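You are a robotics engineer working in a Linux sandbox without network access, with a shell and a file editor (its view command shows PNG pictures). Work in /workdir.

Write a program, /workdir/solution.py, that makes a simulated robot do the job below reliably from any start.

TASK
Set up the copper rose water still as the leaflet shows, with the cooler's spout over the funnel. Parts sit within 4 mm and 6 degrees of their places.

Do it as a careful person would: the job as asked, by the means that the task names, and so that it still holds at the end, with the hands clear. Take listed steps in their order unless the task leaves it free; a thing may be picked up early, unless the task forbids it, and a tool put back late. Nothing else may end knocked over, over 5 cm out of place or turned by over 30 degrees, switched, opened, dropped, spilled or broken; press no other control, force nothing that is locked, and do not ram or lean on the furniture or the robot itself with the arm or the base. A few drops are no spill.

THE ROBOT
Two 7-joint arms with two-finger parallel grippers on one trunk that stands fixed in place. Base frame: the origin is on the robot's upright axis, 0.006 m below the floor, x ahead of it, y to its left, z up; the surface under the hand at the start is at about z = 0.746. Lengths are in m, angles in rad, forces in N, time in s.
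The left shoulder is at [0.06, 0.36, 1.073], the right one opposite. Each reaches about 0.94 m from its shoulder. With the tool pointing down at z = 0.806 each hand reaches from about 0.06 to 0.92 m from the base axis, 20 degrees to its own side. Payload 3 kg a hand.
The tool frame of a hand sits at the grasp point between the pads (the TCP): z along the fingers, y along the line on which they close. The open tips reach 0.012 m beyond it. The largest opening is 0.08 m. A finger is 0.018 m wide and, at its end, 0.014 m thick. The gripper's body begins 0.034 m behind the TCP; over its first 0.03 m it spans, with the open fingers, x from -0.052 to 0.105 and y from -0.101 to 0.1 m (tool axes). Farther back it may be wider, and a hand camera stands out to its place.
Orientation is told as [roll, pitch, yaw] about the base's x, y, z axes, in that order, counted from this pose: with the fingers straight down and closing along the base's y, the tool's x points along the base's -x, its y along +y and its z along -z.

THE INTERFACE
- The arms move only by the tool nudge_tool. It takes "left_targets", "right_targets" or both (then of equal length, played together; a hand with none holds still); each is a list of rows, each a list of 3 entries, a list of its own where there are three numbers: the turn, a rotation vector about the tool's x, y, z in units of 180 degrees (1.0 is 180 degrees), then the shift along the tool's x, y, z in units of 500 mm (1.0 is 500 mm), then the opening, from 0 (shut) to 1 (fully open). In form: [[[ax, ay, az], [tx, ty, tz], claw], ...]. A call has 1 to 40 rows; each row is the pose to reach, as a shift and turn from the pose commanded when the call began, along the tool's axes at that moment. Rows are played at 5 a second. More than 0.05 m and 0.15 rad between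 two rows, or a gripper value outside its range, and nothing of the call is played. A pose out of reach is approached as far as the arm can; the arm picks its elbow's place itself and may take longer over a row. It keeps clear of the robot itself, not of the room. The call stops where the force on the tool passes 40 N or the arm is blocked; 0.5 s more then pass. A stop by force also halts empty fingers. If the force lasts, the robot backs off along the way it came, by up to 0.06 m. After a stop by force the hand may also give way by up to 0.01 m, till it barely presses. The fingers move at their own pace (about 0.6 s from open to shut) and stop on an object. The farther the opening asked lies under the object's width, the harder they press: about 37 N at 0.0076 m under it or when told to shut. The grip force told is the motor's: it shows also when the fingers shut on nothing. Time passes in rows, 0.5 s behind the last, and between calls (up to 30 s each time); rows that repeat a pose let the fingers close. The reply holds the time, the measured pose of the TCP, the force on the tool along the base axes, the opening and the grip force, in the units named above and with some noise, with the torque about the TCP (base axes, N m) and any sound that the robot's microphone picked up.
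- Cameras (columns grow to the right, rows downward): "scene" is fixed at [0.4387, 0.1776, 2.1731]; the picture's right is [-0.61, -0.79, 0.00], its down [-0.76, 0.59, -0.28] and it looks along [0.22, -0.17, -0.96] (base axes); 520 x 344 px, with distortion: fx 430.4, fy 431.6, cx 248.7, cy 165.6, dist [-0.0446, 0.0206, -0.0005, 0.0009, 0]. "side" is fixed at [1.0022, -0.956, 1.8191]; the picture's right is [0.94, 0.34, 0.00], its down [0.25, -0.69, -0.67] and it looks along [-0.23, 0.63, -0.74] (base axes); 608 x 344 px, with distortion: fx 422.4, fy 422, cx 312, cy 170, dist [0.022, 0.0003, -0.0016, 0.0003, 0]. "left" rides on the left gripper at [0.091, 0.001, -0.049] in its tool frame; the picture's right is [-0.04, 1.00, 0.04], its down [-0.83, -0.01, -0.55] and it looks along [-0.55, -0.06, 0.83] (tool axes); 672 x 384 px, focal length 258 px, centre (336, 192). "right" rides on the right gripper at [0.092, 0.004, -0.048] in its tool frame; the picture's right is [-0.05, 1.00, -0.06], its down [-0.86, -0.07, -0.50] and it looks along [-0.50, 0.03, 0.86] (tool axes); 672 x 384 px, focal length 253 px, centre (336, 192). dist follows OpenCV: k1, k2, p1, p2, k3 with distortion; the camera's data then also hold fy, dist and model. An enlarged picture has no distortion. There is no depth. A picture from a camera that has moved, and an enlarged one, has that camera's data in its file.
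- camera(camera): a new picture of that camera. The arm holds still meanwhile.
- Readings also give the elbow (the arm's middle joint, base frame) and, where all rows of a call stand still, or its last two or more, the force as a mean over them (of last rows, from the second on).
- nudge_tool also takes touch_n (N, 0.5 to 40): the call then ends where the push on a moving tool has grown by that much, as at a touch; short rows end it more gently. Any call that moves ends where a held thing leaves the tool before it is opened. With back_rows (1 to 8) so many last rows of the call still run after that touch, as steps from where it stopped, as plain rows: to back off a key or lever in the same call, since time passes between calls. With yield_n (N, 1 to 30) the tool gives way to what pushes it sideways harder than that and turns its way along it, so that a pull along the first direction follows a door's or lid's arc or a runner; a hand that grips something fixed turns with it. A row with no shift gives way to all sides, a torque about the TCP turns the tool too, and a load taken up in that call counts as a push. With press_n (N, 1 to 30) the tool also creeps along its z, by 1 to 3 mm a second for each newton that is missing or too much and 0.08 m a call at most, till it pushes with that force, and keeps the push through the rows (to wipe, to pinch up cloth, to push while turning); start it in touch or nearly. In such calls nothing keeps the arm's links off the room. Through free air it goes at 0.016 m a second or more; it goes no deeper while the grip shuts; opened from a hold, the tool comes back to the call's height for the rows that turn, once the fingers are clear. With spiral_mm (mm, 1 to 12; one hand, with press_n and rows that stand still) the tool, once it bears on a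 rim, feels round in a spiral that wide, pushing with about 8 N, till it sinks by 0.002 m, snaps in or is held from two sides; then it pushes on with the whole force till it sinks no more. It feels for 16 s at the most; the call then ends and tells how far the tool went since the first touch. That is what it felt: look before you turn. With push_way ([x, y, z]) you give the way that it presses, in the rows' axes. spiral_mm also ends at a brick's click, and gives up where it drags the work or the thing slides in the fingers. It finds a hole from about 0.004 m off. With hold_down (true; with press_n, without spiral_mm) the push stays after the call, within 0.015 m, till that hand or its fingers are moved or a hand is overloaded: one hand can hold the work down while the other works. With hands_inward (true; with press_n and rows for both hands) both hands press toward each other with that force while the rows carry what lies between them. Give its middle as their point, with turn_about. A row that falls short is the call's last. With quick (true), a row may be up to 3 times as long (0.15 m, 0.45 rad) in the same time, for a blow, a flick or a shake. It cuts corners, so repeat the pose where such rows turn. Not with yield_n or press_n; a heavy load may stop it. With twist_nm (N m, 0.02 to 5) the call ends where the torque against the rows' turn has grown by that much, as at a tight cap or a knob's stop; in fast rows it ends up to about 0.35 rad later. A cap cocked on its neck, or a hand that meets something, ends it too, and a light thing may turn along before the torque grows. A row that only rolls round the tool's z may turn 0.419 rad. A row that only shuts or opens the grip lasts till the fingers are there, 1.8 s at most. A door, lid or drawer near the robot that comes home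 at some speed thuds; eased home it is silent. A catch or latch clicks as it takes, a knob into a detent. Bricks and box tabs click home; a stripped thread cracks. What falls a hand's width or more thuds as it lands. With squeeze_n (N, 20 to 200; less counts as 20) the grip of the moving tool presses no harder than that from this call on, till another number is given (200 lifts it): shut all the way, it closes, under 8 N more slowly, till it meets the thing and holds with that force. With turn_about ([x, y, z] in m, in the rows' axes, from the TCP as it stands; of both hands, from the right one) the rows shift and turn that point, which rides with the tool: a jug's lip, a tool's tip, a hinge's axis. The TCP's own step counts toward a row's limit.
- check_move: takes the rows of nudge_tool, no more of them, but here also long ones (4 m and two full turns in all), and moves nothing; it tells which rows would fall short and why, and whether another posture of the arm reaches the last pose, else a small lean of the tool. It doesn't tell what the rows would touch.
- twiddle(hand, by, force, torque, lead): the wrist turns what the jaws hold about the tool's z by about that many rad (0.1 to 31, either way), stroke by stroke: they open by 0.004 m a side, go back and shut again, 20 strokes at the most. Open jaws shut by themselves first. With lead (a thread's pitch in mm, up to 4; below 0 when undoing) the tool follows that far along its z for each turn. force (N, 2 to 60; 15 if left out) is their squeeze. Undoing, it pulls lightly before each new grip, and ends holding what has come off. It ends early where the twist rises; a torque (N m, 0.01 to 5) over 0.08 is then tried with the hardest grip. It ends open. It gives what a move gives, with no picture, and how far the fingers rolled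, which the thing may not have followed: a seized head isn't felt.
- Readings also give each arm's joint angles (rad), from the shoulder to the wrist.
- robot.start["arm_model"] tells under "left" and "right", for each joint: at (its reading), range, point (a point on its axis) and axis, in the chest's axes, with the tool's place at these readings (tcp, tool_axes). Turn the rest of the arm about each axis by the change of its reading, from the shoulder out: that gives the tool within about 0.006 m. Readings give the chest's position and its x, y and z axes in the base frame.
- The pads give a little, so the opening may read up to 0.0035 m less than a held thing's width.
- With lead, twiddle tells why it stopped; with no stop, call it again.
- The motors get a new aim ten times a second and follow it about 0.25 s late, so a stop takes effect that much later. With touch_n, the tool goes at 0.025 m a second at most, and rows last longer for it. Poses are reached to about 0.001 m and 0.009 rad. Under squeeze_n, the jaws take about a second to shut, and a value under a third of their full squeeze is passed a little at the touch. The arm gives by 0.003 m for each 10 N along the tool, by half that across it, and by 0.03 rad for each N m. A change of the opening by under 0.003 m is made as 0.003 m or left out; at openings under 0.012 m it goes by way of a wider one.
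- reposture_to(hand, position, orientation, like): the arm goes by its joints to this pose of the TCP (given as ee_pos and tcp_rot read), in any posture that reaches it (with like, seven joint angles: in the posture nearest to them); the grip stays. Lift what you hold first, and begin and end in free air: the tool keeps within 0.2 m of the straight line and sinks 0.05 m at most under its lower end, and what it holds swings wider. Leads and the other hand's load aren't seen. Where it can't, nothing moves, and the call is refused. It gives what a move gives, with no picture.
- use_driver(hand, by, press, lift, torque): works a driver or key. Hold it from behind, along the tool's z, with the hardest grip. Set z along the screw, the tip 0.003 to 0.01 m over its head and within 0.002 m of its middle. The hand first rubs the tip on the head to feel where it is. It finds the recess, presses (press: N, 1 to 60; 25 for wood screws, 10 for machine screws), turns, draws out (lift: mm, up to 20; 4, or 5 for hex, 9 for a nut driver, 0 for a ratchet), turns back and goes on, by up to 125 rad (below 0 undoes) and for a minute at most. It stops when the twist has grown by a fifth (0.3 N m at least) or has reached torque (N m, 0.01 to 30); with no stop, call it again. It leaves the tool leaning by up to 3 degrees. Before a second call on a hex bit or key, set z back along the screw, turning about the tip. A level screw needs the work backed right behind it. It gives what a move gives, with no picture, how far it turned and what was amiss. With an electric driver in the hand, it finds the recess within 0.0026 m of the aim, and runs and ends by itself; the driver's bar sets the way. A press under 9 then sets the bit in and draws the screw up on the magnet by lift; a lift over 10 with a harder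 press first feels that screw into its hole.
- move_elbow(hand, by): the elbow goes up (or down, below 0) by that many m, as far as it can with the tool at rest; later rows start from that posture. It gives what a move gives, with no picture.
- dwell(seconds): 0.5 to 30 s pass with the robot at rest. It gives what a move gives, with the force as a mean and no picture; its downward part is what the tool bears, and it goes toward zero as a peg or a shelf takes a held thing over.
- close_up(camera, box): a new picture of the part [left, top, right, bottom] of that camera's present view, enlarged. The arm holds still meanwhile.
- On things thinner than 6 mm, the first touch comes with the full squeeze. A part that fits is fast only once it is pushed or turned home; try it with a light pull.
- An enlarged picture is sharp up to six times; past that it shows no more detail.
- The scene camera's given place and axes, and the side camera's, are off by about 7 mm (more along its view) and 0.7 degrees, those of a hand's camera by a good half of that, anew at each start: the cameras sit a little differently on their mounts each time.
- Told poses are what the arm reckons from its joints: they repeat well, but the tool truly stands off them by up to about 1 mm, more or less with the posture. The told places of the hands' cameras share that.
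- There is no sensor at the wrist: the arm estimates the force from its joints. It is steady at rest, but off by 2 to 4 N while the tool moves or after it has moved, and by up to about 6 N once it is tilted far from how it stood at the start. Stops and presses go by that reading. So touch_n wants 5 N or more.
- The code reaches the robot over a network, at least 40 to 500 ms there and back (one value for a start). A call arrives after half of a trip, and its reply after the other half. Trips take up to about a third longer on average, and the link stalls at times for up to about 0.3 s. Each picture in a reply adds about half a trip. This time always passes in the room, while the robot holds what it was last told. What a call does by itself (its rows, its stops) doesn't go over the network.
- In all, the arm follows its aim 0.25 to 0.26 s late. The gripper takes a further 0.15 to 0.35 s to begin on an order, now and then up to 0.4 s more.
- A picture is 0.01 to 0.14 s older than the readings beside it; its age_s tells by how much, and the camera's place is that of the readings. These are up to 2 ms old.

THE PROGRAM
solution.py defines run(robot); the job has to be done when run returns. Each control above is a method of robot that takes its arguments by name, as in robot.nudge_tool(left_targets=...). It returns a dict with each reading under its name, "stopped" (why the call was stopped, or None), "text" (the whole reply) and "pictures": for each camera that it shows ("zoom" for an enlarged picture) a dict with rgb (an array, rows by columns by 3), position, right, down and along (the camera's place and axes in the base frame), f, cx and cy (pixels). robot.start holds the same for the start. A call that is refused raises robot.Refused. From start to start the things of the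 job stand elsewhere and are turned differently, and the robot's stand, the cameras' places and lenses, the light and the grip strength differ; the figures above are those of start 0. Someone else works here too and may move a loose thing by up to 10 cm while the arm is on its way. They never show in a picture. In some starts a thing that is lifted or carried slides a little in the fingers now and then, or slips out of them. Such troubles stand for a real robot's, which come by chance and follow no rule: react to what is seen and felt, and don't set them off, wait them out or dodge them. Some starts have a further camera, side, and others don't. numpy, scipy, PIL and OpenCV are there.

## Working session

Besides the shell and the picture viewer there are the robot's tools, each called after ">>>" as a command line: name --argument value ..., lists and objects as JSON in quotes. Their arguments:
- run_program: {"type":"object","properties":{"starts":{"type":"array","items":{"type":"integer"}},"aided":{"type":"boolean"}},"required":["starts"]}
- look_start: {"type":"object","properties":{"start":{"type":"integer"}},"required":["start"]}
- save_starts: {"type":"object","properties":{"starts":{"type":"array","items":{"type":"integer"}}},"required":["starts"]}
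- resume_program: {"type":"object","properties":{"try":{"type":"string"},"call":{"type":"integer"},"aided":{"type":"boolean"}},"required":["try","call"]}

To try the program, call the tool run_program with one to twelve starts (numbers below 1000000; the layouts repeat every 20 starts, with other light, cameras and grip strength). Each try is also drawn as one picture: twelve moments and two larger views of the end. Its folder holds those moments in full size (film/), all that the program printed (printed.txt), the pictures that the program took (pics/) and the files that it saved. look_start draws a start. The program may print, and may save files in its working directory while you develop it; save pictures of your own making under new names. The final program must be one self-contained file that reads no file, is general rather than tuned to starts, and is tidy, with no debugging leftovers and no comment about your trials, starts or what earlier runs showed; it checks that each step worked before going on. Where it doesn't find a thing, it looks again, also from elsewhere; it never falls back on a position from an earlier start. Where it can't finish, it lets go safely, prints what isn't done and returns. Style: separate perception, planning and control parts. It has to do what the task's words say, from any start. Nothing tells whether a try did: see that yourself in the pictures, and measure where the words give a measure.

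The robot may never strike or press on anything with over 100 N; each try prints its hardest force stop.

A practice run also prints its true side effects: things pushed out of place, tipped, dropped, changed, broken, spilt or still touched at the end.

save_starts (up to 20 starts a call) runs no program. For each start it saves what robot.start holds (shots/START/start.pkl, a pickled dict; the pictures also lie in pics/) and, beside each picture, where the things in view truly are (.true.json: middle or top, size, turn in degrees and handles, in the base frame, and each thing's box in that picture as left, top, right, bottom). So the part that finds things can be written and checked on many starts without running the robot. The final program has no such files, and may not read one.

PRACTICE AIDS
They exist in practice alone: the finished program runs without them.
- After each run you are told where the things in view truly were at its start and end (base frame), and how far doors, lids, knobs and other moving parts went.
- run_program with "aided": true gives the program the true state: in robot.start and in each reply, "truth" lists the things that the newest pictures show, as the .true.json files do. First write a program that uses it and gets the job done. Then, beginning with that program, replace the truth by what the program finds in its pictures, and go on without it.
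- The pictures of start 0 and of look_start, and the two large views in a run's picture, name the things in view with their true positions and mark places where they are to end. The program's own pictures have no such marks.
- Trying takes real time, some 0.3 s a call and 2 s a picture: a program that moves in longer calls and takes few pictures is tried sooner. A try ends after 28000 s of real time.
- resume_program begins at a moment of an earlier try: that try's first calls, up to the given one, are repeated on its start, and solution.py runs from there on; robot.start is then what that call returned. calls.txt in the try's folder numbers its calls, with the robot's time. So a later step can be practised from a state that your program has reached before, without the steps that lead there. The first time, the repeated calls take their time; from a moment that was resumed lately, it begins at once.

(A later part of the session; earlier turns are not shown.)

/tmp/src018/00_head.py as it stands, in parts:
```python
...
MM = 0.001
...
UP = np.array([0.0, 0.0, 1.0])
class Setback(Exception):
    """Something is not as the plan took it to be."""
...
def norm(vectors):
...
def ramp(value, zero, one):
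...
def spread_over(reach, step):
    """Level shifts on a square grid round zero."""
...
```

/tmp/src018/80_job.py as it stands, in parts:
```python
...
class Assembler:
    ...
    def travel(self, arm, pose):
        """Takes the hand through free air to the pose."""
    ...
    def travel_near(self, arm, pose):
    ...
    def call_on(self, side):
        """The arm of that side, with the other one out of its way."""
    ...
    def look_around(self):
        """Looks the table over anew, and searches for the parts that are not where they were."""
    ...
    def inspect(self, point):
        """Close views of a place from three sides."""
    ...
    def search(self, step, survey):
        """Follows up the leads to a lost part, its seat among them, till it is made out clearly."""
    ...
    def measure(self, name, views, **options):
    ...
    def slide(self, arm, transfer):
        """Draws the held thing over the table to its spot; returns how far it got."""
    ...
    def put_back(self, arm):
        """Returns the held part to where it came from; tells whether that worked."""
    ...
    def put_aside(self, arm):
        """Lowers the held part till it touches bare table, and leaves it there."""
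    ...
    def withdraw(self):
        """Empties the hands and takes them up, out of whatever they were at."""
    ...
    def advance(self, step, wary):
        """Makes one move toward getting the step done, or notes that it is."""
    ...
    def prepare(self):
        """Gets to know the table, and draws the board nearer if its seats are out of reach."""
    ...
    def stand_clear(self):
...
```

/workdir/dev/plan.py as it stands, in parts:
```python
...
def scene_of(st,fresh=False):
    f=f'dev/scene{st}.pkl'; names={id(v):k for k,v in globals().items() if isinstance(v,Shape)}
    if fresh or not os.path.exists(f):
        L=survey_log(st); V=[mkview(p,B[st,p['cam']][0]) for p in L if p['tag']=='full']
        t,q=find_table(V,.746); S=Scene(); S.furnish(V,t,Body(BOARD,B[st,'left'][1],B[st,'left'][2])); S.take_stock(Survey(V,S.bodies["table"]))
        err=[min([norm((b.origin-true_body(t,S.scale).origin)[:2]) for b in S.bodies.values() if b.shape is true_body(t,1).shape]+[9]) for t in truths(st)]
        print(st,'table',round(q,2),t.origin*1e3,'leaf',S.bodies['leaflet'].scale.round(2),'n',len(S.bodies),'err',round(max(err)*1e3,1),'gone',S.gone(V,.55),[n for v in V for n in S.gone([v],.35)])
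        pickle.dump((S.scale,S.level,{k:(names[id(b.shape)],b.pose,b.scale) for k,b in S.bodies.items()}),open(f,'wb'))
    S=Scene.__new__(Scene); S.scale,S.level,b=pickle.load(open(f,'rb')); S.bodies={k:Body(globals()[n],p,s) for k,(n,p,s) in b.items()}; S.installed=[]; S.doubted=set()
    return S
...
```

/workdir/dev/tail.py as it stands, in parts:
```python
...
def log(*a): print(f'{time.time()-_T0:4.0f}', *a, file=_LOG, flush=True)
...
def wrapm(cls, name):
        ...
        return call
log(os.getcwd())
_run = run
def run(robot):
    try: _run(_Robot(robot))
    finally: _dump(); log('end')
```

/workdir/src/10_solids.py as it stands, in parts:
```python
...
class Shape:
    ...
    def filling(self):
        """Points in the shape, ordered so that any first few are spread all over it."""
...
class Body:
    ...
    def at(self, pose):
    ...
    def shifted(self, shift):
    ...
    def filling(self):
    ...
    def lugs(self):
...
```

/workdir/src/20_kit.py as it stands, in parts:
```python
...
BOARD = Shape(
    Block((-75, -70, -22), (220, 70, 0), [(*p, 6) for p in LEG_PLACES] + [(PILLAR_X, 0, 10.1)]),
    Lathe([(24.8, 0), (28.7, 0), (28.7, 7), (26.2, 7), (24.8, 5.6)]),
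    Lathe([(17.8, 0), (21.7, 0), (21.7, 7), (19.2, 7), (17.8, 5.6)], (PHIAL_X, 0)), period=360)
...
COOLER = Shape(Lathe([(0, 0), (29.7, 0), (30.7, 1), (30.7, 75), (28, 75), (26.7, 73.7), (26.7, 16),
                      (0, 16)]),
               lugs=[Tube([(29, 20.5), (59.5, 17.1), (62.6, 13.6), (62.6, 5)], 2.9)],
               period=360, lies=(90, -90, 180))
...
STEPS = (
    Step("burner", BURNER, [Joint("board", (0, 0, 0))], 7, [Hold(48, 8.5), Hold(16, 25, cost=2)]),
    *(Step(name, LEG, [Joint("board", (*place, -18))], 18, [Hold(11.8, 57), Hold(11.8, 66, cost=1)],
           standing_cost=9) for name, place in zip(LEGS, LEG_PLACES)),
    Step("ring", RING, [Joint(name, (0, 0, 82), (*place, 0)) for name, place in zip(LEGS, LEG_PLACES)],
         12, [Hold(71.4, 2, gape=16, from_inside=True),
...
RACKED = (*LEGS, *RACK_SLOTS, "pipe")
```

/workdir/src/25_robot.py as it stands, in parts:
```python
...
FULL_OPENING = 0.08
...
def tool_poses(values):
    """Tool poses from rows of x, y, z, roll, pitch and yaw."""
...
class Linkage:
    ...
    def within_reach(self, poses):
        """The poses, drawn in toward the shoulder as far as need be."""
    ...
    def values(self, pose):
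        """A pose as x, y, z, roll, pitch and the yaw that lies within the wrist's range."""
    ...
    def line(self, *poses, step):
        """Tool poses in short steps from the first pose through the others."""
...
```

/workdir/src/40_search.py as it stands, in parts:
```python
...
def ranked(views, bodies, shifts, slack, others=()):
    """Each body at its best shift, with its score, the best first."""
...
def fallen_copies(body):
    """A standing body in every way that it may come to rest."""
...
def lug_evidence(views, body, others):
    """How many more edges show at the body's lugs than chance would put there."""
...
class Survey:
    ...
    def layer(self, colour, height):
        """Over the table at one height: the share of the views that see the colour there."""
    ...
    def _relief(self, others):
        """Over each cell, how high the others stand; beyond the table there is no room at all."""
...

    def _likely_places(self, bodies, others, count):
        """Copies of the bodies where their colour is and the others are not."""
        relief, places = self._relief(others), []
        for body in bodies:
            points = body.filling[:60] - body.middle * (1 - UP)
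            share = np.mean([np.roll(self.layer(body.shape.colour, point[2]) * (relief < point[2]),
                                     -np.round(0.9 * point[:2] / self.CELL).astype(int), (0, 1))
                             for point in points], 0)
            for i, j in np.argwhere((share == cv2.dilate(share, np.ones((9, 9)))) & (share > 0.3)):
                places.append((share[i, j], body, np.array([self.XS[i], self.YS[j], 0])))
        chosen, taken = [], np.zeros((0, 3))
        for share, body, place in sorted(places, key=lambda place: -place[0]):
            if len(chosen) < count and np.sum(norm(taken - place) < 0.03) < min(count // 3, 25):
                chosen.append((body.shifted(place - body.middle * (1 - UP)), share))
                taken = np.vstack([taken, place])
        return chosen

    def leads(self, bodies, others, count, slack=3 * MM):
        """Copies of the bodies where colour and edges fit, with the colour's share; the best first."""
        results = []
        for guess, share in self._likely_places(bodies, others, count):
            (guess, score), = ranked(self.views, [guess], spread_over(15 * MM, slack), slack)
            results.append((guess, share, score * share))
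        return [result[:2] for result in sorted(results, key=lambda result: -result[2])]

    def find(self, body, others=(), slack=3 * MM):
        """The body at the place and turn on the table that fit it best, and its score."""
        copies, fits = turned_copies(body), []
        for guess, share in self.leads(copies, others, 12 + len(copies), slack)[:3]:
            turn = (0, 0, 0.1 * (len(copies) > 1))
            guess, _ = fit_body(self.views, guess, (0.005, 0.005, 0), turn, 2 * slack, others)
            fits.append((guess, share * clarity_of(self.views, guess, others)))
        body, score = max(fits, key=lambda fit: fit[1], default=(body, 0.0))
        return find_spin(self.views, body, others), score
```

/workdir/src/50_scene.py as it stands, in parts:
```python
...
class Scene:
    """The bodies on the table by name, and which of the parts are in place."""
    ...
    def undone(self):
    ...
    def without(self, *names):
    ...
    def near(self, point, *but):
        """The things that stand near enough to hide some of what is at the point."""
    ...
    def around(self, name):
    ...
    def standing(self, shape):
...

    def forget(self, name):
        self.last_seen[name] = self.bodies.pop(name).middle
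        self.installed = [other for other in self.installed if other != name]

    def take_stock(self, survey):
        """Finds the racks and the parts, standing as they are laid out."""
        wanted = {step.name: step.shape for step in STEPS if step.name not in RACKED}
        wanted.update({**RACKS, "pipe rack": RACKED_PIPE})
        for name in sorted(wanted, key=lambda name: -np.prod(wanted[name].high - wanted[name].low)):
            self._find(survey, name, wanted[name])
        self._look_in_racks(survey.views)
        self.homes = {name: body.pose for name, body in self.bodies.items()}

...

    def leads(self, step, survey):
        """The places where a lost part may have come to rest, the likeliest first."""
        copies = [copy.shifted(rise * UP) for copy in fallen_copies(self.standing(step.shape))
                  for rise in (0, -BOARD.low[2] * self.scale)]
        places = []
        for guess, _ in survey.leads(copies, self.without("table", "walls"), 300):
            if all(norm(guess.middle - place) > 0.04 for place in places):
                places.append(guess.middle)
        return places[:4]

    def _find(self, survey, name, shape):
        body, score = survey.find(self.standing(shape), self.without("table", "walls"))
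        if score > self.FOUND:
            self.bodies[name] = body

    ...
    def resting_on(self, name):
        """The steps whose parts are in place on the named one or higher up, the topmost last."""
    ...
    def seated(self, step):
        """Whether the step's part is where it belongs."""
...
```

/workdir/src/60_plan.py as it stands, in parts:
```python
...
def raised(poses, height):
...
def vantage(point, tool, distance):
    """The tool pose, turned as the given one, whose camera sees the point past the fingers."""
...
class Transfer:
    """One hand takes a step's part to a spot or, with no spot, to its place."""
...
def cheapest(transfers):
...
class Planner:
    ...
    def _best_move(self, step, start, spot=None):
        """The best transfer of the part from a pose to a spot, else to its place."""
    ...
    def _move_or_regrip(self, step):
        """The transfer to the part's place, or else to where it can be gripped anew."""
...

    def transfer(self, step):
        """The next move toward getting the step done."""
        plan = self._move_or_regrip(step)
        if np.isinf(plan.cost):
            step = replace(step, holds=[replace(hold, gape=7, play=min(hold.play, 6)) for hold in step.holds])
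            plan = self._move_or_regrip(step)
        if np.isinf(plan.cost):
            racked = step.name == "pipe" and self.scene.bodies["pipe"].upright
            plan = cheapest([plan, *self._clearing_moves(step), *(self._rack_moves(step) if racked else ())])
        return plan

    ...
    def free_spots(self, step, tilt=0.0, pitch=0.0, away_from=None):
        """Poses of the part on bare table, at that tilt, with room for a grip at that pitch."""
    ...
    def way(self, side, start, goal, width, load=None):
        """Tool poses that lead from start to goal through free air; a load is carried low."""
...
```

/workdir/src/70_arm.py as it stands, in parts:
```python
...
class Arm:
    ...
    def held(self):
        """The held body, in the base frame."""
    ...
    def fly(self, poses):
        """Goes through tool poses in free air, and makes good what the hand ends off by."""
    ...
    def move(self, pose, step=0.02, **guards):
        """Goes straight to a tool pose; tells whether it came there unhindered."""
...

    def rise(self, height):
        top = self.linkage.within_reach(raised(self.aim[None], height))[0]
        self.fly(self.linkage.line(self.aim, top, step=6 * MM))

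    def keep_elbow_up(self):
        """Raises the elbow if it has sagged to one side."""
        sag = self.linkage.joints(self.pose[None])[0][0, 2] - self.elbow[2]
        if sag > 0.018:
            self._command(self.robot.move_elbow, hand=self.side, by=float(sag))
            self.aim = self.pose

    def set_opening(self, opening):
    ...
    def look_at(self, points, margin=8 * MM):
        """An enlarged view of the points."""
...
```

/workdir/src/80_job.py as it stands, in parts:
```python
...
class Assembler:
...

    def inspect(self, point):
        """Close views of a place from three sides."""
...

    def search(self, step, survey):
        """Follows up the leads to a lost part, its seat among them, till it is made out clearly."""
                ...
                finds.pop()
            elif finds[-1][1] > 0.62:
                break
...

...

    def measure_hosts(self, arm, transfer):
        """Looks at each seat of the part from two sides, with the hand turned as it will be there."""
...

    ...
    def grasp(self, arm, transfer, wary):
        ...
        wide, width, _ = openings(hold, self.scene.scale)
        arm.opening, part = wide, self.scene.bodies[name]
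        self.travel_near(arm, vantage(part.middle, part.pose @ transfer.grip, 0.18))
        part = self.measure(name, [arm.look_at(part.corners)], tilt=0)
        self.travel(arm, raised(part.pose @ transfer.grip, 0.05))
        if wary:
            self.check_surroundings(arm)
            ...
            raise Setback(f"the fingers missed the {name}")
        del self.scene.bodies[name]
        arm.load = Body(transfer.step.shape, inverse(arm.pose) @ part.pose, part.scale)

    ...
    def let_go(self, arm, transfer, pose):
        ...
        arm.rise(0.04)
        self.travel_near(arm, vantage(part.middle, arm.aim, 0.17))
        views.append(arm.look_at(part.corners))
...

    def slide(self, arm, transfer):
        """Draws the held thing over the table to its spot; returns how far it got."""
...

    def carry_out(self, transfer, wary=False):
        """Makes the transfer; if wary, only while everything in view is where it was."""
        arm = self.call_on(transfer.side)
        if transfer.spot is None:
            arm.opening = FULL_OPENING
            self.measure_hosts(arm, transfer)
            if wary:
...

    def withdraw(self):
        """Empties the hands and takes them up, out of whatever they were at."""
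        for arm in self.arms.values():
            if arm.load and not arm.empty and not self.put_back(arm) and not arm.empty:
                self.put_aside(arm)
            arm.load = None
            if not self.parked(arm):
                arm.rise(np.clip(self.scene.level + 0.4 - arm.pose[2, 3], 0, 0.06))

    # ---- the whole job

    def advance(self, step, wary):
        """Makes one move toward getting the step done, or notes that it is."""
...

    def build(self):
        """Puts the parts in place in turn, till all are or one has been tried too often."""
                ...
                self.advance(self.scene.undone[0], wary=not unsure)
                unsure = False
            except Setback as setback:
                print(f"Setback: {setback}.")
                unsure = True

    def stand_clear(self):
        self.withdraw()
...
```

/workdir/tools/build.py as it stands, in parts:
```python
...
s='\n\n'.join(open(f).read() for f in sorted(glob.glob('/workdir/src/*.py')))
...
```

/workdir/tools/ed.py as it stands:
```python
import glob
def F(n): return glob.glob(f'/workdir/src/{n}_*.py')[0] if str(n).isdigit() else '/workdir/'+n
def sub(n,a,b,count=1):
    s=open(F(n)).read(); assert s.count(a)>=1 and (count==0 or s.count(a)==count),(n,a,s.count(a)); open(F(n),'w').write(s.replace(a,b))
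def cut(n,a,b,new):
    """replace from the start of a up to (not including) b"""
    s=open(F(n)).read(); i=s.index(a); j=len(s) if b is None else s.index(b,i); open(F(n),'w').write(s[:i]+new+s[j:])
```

```bash
cd /workdir && head -1 runs/018_start4/log.txt runs/018_start14/log.txt; sed -n 556,572p runs/018_start4/log.txt | cut -c1-200; grep -n -B6 -A3 "left the tool" runs/017_start[14]/log.txt | cut -c1-190 | sed 's/runs.017_//'
```

```text
==> runs/018_start4/log.txt <==
   0 /workdir/runs/018_start4

==> runs/018_start14/log.txt <==
   0 /workdir/runs/018_start14
1000   fit #141 thermometer 1 q 0.90 d [ 0.  -0.7 -0.4] at [ 829.5 -517.6  758. ] tilt [0. 0.] yaw 74.1
1001      mv c566 t1183 r n9  [ 829.6 -516.8  827.6] [  0.   17.8 104.2] F [0.8 0.6 1.1] w 47.1 q [-0.1  1.  -0.   1.2 -0.4  0.9 -1.7] 
1002   fit #142 thermometer 1 q 0.65 d [-1.   1.4 -0.3] at [ 828.4 -516.2  757.7] tilt [0. 0.] yaw 74.1
1004      mv c569 t1187 r n14 {'touch_n': 10} [ 828.  -515.8  777.4] [  0.   17.8 104.2] F [2.8 0.8 0. ] w 47.1 q [-0.1  1.1 -0.   1.1 -0.4  0.8 -1.7] 
1005   fit #143 thermometer 1 q 0.80 d [ 0.8 -1.8  1.7] at [ 829.2 -518.   759.4] tilt [0. 0.] yaw 74.1
1005      mv c571 t1188 r n4 {'touch_n': 10} [ 828.8 -517.4  779.1] [  0.   17.8 104.2] F [1.4 0.7 0.8] w 47.1 q [-0.1  1.1 -0.   1.1 -0.4  0.8 -1.7] 
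1007      mv c572 t1191 r n5  [ 828.8 -517.4  779.2] [  0.   17.8 104.2] F [1.4 0.7 0.9] w 27.9 q [-0.1  1.1 -0.   1.1 -0.4  0.8 -1.7] 
1009      mv c573 t1194 r n12  [ 829.2 -516.6  829.4] [  0.   17.8 104.2] F [1.8 1.5 1.3] w 27.9 q [-0.1  1.  -0.   1.2 -0.4  0.9 -1.7] 
1010   load #144 q 0.86 rot [-0.3 -0.1 -0. ] foot [ 0.1 -0.9  0.7] tilt [-0.1  0.3] 
1014      mv c575 t1198 r n17  [ 671.6 -248.4  831. ] [  0.1  17.8 159.8] F [0.8 1.  1.5] w 0.0 q [ 0.   0.5  0.1  2.1 -0.7  0.3 -2. ] STOP stopped in row 17 (right hand): the held thing left the tool
1014 NOTE SLIPOUT thermometer c575 [ 671.6 -248.4  831. ]
1014 SETBACK the right hand was stopped on its way
1016      mv c576 t1202 r n14  [ 671.6 -248.4  891. ] [ -0.1  17.8 159.7] F [1.7 0.1 0. ] w 0.0 q [-0.   0.4  0.2  2.1 -0.6  0.4 -2.1] 
1018      mv c577 t1206 r n18  [ 636.1 -314.3 1029.8] [ 0.   8.8 79.6] F [-0.1  1.6  0.6] w 79.5 q [-0.1  0.2  0.2  2.  -0.2  1.1 -1.2] 
1020      mv c578 t1210 r n17  [ 599.8 -379.9 1029.7] [ 0.1  0.1 -0.2] F [1.  0.7 0.3] w 79.5 q [-0.1  0.   0.1  2.2  0.   1.  -0. ] 
1023      mv c580 t1215 r n20  [ 739.8 -420.7 1029.8] [ 0.   8.5 89.8] F [0.3 0.8 0.1] w 79.5 q [-0.2  0.5  0.2  1.6 -0.2  1.1 -1.5] 
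1026      mv c582 t1220 r n19  [ 760.  -319.9 1030.2] [  0.   20.2 171.6] F [0.9 0.6 1.2] w 79.5 q [-0.3  0.4  0.4  1.8 -0.4  0.7 -2.7] 
start1/log.txt-129- 284   fit #23 third leg 1 q 0.96 d [ 0.3  0.1 -0.3] at [ 611.3 -411.9  794.3] tilt [0. 0.] yaw 76.6
start1/log.txt-130- 286      mv c135 t356 r n14 {'touch_n': 10} [ 611.5 -412.1  817.4] [ -0.1  -6.2 126.4] F [-1.  -2.8 -0.9] w 29.7 q [-0.3  0.5  0.1  2.1  0.   0.6 -2.4] 
start1/log.txt-131- 287   fit #24 third leg 1 q 0.95 d [-0.1  0.4 -0.4] at [ 611.2 -411.5  793.9] tilt [0. 0.] yaw 76.6
start1/log.txt-132- 288      mv c137 t359 r n5  [ 611.5 -412.   817.5] [ -0.1  -5.7 126.4] F [-1.4 -1.7 -1.1] w 11.5 q [-0.3  0.5  0.1  2.1  0.   0.6 -2.3] 
start1/log.txt-133- 291      mv c138 t362 r n12  [ 611.4 -411.7  867.3] [ -0.1  -5.7 126.4] F [-1.  -1.3 -0.3] w 11.8 q [-0.3  0.4  0.2  2.2  0.   0.7 -2.3] 
start1/log.txt-134- 292   load #25 q 0.93 rot [ 0.1  0.2 -0. ] foot [-0.5  0.3  0.3] tilt [ 0.2 -0.1] 
start1/log.txt:135: 295      mv c140 t367 r n23  [ 787.  -171.6  933.6] [-0.1 -5.5 61.8] F [-1.3 -2.4 -0.8] w 0.0 q [ 0.2  0.7  0.1  1.3  0.   1.  -0.9] STOP stopped in row 15 (righ
start1/log.txt-136- 295 SETBACK the right hand was stopped on its way
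start1/log.txt-137- 296      mv c141 t370 r n12  [ 786.8 -171.9  983.2] [-0.2 -5.6 61.9] F [ 0.1 -1.4 -0.5] w 0.0 q [ 0.2  0.7  0.1  1.3  0.   1.1 -0.8] 
start1/log.txt-138- 298      mv c142 t375 r n23  [ 419.8 -330.  1080.1] [-0.2  0.   0.3] F [ 0.2 -1.3 -0.3] w 0.0 q [ 0.1 -0.6  0.   2.6  0.   1.1  0.1] 
--
start4/log.txt-107- 247      mv c113 t287 r n14 {'touch_n': 10} [ 599.7 -313.9  813.9] [-0.2 17.8 73.4] F [ 0.3 -0.3  0.9] w 29.7 q [ 0.3  0.5 -0.1  2.1 -0.4  0.7 -0.8] 
start4/log.txt-108- 248   fit #17 second leg 1 q 0.96 d [ 0.2  0.5 -0.9] at [ 600.4 -313.9  789.1] tilt [0. 0.] yaw 73.3
start4/log.txt-109- 248      mv c115 t289 r n4 {'touch_n': 10} [ 600.1 -313.1  813.1] [-0.2 17.8 73.4] F [0.2 0.3 0.8] w 29.7 q [ 0.3  0.5 -0.1  2.1 -0.4  0.7 -0.8] 
start4/log.txt-110- 250      mv c116 t291 r n5  [ 600.2 -313.1  813.1] [-0.1 18.3 73.4] F [0.2 0.3 0.5] w 11.4 q [ 0.3  0.5 -0.1  2.1 -0.4  0.7 -0.8] 
start4/log.txt-111- 252      mv c117 t294 r n12  [ 600.1 -313.6  863. ] [-0.1 18.3 73.4] F [ 0.7  1.2 -0.8] w 11.4 q [ 0.3  0.4 -0.1  2.1 -0.3  0.8 -0.9] 
start4/log.txt-112- 253   load #18 q 0.93 rot [ 0.1 -0.2  0. ] foot [-0.2  0.4  0. ] tilt [-0.2 -0.1] 
start4/log.txt:113: 255      mv c119 t297 r n13  [ 664.3 -180.4  863.7] [  0.3  18.1 124.9] F [ 0.5 -0.4 -0.4] w 0.0 q [ 0.3  0.5  0.   1.9 -0.5  0.7 -1.4] STOP stopped in row 10 (r
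start4/log.txt-114- 255 SETBACK the right hand was stopped on its way
start4/log.txt-115- 256      mv c120 t300 r n12  [ 664.3 -180.6  913.6] [  0.2  18.  124.7] F [ 0.9  0.4 -1. ] w 0.0 q [ 0.3  0.4  0.   2.  -0.5  0.8 -1.5] 
start4/log.txt-116- 258      mv c121 t304 r n16  [ 547.5 -251.6 1080. ] [ 0.   9.3 65.2] F [0.  1.7 0.3] w 0.0 q [ 0.2 -0.1  0.   2.1 -0.1  1.2 -0.8] 
```

```bash
cd /workdir && cat > /tmp/e.py <<'E'
from ed import *
cut(50,'    def forget(','    def take_stock','''    def forget(self, name):
        if name in self.bodies:
            self.last_seen[name] = self.bodies.pop(name).middle
        self.installed = [other for other in self.installed if other != name]

''')
cut(50,'    def leads(','    def _find(','''    def leads(self, step, survey):
        """The places where a lost part may have come to rest, the likeliest first."""
        copies = [copy.shifted(rise * UP) for copy in fallen_copies(self.standing(step.shape))
                  for rise in (0, -BOARD.low[2] * self.scale)]
        leads = survey.leads(copies, self.without("table", "walls"), 300, near=self.last_seen.get(step.name))
        places = []
        for guess, _ in leads:
            if all(norm(guess.middle - place) > 0.04 for place in places):
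                places.append(guess.middle)
        return places[:4]

''')
cut(40,'    def _likely_places','    def find(self','''    def _likely_places(self, bodies, others, count, near):
        """Copies of the bodies where their colour is and the others are not."""
        relief, places = self._relief(others), []
        away = 0 if near is None else np.hypot(self.XS[:, None] - near[0], self.YS - near[1])
        for body in bodies:
            points = body.filling[:60] - body.middle * (1 - UP)
            share = np.mean([np.roll(self.layer(body.shape.colour, point[2]) * (relief < point[2]),
                                     -np.round(0.9 * point[:2] / self.CELL).astype(int), (0, 1))
                             for point in points], 0) * (1 - 0.3 * ramp(away, 0.05, 0.3))
            for i, j in np.argwhere((share == cv2.dilate(share, np.ones((9, 9)))) & (share > 0.25)):
                places.append((share[i, j], body, np.array([self.XS[i], self.YS[j], 0])))
        chosen, taken = [], np.zeros((0, 3))
        for share, body, place in sorted(places, key=lambda place: -place[0]):
            if len(chosen) < count and np.sum(norm(taken - place) < 0.03) < min(count // 3, 25):
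                chosen.append((body.shifted(place - body.middle * (1 - UP)), share))
                taken = np.vstack([taken, place])
        return chosen

    def leads(self, bodies, others, count, slack=3 * MM, near=None):
        """Copies of the bodies where colour and edges fit, with the colour's share; the best first."""
        results = []
        for guess, share in self._likely_places(bodies, others, count, near):
            (guess, score), = ranked(self.views, [guess], spread_over(15 * MM, slack), slack)
            results.append((guess, share, score * share))
        return [result[:2] for result in sorted(results, key=lambda result: -result[2])]

''')
cut(80,'    def inspect(','    def search(','''    def inspect(self, point, arm=None):
        """Close views of a place from three sides."""
        arm = arm or self.call_on("left" if point[1] > 0 else "right")
        arm.opening, views = FULL_OPENING, []
        for tool in tool_poses([(0, 0, 0, 0, -0.15, yaw) for yaw in (-1.5, 0, 1.5)]):
            self.travel_near(arm, vantage(point, tool, 0.23))
            views.append(arm.look_at(point, 0.085))
        return views

''')
sub(80,'finds[-1][1] > 0.62','finds[-1][1] > 0.58')
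sub(80,'''    def measure_hosts(self''','''    def examine(self, arm, name, tool, views=(), **options):
        """Measures a thing from over a tool pose, and from all round if its lugs don't show."""
        body = self.scene.bodies[name]
        self.travel_near(arm, vantage(body.middle, tool, 0.18))
        views = [*views, arm.look_at(body.corners)]
        body = self.measure(name, views, **options)
        if body.shape.lugs and lug_evidence(views, body, self.scene.around(name)) < 10:
            self.measure(name, self.inspect(body.middle, arm), **options)

    def measure_hosts(self''')
sub(80,'''        arm.opening, part = wide, self.scene.bodies[name]
        self.travel_near(arm, vantage(part.middle, part.pose @ transfer.grip, 0.18))
        part = self.measure(name, [arm.look_at(part.corners)], tilt=0)
        self.travel(arm, raised(part.pose @ transfer.grip, 0.05))
''','''        self.examine(arm, name, self.scene.bodies[name].pose @ transfer.grip, tilt=0)
        arm.opening = wide
        self.travel(arm, raised(self.scene.bodies[name].pose @ transfer.grip, 0.05))
''')
sub(80,'''        del self.scene.bodies[name]
''','''        self.scene.forget(name)
''')
cut(80,'''        self.travel_near(arm, vantage(part.middle, arm.aim, 0.17))''','    def slide(','''        self.examine(arm, step.name, arm.aim, views, tilt=0.03, twist=14 if transfer.sliding else 0)

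''')
sub(80,'''        arm = self.call_on(transfer.side)
        if transfer.spot is None:
            arm.opening = FULL_OPENING
''','''        arm = self.call_on(transfer.side)
        arm.opening = FULL_OPENING
        if transfer.spot is None:
''')
cut(80,'    def withdraw(','    # ---- the whole job','''    def withdraw(self):
        """Empties the hands and takes them up, out of whatever they were at."""
        for arm in self.arms.values():
            if arm.load:
                self.scene.last_seen[self.way_back[0].step.name] = arm.held.middle
                if not arm.empty and not self.put_back(arm) and not arm.empty:
                    self.put_aside(arm)
            arm.load = None
            if arm.pose[2, 3] < self.scene.level + 0.38:
                arm.move(arm.over(0.06), 6 * MM, touch_n=2 * self.TOUCH)

''')
cut(70,'    def rise(','    def keep_elbow_up','''    def over(self, height):
        return self.linkage.within_reach(raised(self.aim[None], height))[0]

    def rise(self, height):
        self.fly(self.linkage.line(self.aim, self.over(height), step=6 * MM))

''')
sub(80,'''    def build(self):''','''    def review(self):
        """Looks the finished still over; a part that has left its place counts as undone."""
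        self.look_around()
        cooler = next(step for step in STEPS if step.shape is COOLER)
        if not self.scene.undone:
            self.measure(cooler.name, self.inspect(self.scene.bodies[cooler.name].lugs.middle))
            if not self.scene.seated(cooler):
                self.scene.installed.remove(cooler.name)

    def build(self):''')
sub(80,'''                unsure = False
''','''                unsure = False
                if not self.scene.undone:
                    self.review()
''')
sub(60,'''        """The next move toward getting the step done."""
''','''        """The next move toward getting the step done."""
        for top in list(self.scene.resting_on(step.name))[-1:]:
            spots = [self.scene.homes[top.name]] if top.name in self.scene.homes else self.free_spots(top)
            return cheapest(self._best_move(top, self.scene.bodies[top.name].pose, spot) for spot in spots)
''')
sub('dev/tail.py','''log(os.getcwd())
''','''log(os.getcwd())
_ST = int(os.getcwd().rsplit('start', 1)[1].split('_')[0]) if 'start' in os.getcwd() else 0
_RNG = np.random.default_rng(_ST); _DROPS = {}
if 1000 <= _ST < 100000:   # forced drops, 4 a run
    _DROPS = {STEPS[(_ST // 1000 + 4 * k) % 16].name: _RNG.uniform(.15, .9) for k in range(4)}; log('drops', _DROPS)
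@wrapm(Assembler, 'travel')
def _(old, s, arm, pose):
    if arm.load and _CUR[0] in _DROPS:
        f = _DROPS.pop(_CUR[0]); P = s.planner.way(arm.side, arm.aim, pose, max(arm.width, arm.opening), arm.load)
        P = P[:max(1, int(f * len(P)))]; arm.fly(P); keep = arm.opening; inside = keep > arm.width
        arm.set_opening(arm.width - .008 if inside else min(.08, arm.width + .008)); arm.set_opening(keep)
        log('NOTE FORCED', _CUR[0], f'c{arm.robot.n}', arm.held.middle * 1e3, f'fall {(arm.held.bottom - s.scene.level)*1e3:.0f}'); raise Setback('dropped for a test')
    return old(s, arm, pose)
''')
E
PYTHONPATH=tools python /tmp/e.py; cat tools/build.py; python tools/build.py tail; time python dev/plan.py 4 14 15 18
```

```text
import glob,sys
s='\n\n'.join(open(f).read() for f in sorted(glob.glob('/workdir/src/*.py')))
if len(sys.argv)>1: s+=''.join(open(f'/workdir/dev/{n}.py').read() for n in sys.argv[1:])
compile(s,'solution.py','exec'); open('/workdir/solution.py','w').write(s); print(len(s.splitlines()),'lines')
2189 linesTraceback (most recent call last):
  File "/workdir/dev/plan.py", line 36, in <module>
    print(a,*simulate(S),f'({time.time()-t0:.0f}s)',flush=True)
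             ~~~~~~~~^^^
  File "/workdir/dev/plan.py", line 23, in simulate
    T=P.board_move()
  File "/workdir/src/60_plan.py", line 230, in board_move
    for step in steps]) for scene in (self.scene, self.scene.finished()))
                                                  ~~~~~~~~~~~~~~~~~~~^^
  File "/workdir/src/50_scene.py", line 177, in finished
    scene = replace(self, bodies=dict(self.bodies))
    return _replace(obj, **changes)
    changes[f.name] = getattr(self, f.name)
                      ~~~~~~~^^^^^^^^^^^^^^
AttributeError: 'Scene' object has no attribute 'homes'

real	0m0.236s
user	0m0.413s
sys	0m0.024s
```

```bash
cd /workdir && cat > /tmp/e.py <<'E'
from ed import *
sub('dev/plan.py','S=Scene.__new__(Scene);','S=Scene();')
cut(60,'    def transfer(self','        plan = self._move_or_regrip(step)\n        if np.isinf(plan.cost):\n            step','''    def _removal(self, step):
        """The transfer that takes a part off the still again."""
        start, home = self.scene.bodies[step.name].pose, self.scene.homes.get(step.name)
        spots = self.free_spots(step) if home is None or step.name not in RACKED else [home]
        return cheapest([Transfer(step), *(self._best_move(step, start, spot) for spot in spots)])

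    def transfer(self, step):
        """The next move toward getting the step done."""
        burdens = list(self.scene.resting_on(step.name))
        if burdens:
            return self._removal(burdens[-1])
''')
cut(80,'    def review(','    def stand_clear','''    def check_spout(self):
        """Tells whether the spout is still over the funnel; if not, the cooler counts as undone."""
        step = next(step for step in STEPS if step.name == "cooler")
        self.measure(step.name, self.inspect(self.scene.bodies[step.name].lugs.middle))
        if not self.scene.seated(step):
            self.scene.installed.remove(step.name)
        return step.name in self.scene.installed

    def build(self):
        """Puts the parts in place in turn and looks them over; tells whether all was found right."""
        tries, unsure = Counter(), False
        while tries[len(self.scene.installed)] < self.TRIES:
            tries[len(self.scene.installed)] += 1
            try:
                if not self.scene.bodies:
                    self.prepare()
                elif unsure or not self.scene.undone:
                    self.withdraw()
                    self.look_around()
                if self.scene.undone:
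                    self.advance(self.scene.undone[0], wary=not unsure)
                elif self.check_spout():
                    return True
                unsure = False
            except Setback as setback:
                print(f"Setback: {setback}.")
                unsure = True
        return False

''')
cut(80,'def run(robot)',None,'''def run(robot):
    assembler = Assembler(robot)
    done = assembler.build()
    try:
        assembler.stand_clear()
    except Setback as setback:
        print(f"The hands are not parked: {setback}.")
    undone = [step.name for step in assembler.scene.undone] or ["the last check"]
    print("The still is set up." if done else f"Not done: {', '.join(undone)}.")
''')
E
PYTHONPATH=tools python /tmp/e.py; python tools/build.py tail; time python dev/plan.py 4 14 15 18
```

```text
2196 lines
4 ring l36*:7 colu r18*:4 cool l12:10> (13s)
14 colu l0:22> ring l36:15> boil l36:4 colu l36*:6 (12s)
15 boar l24:4>> ring l42*:9 (6s)
18 boar r-12*:3>> cool r-12*:4 pipe r-6:12>> (6s)
real	0m37.431s
user	0m39.509s
sys	0m0.491s
```

```bash
cd /workdir && sed -i 's/+ 4 \* k) % 16/+ 4 * k) % 17/' dev/tail.py && python tools/build.py tail
```

```text
2196 lines
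```

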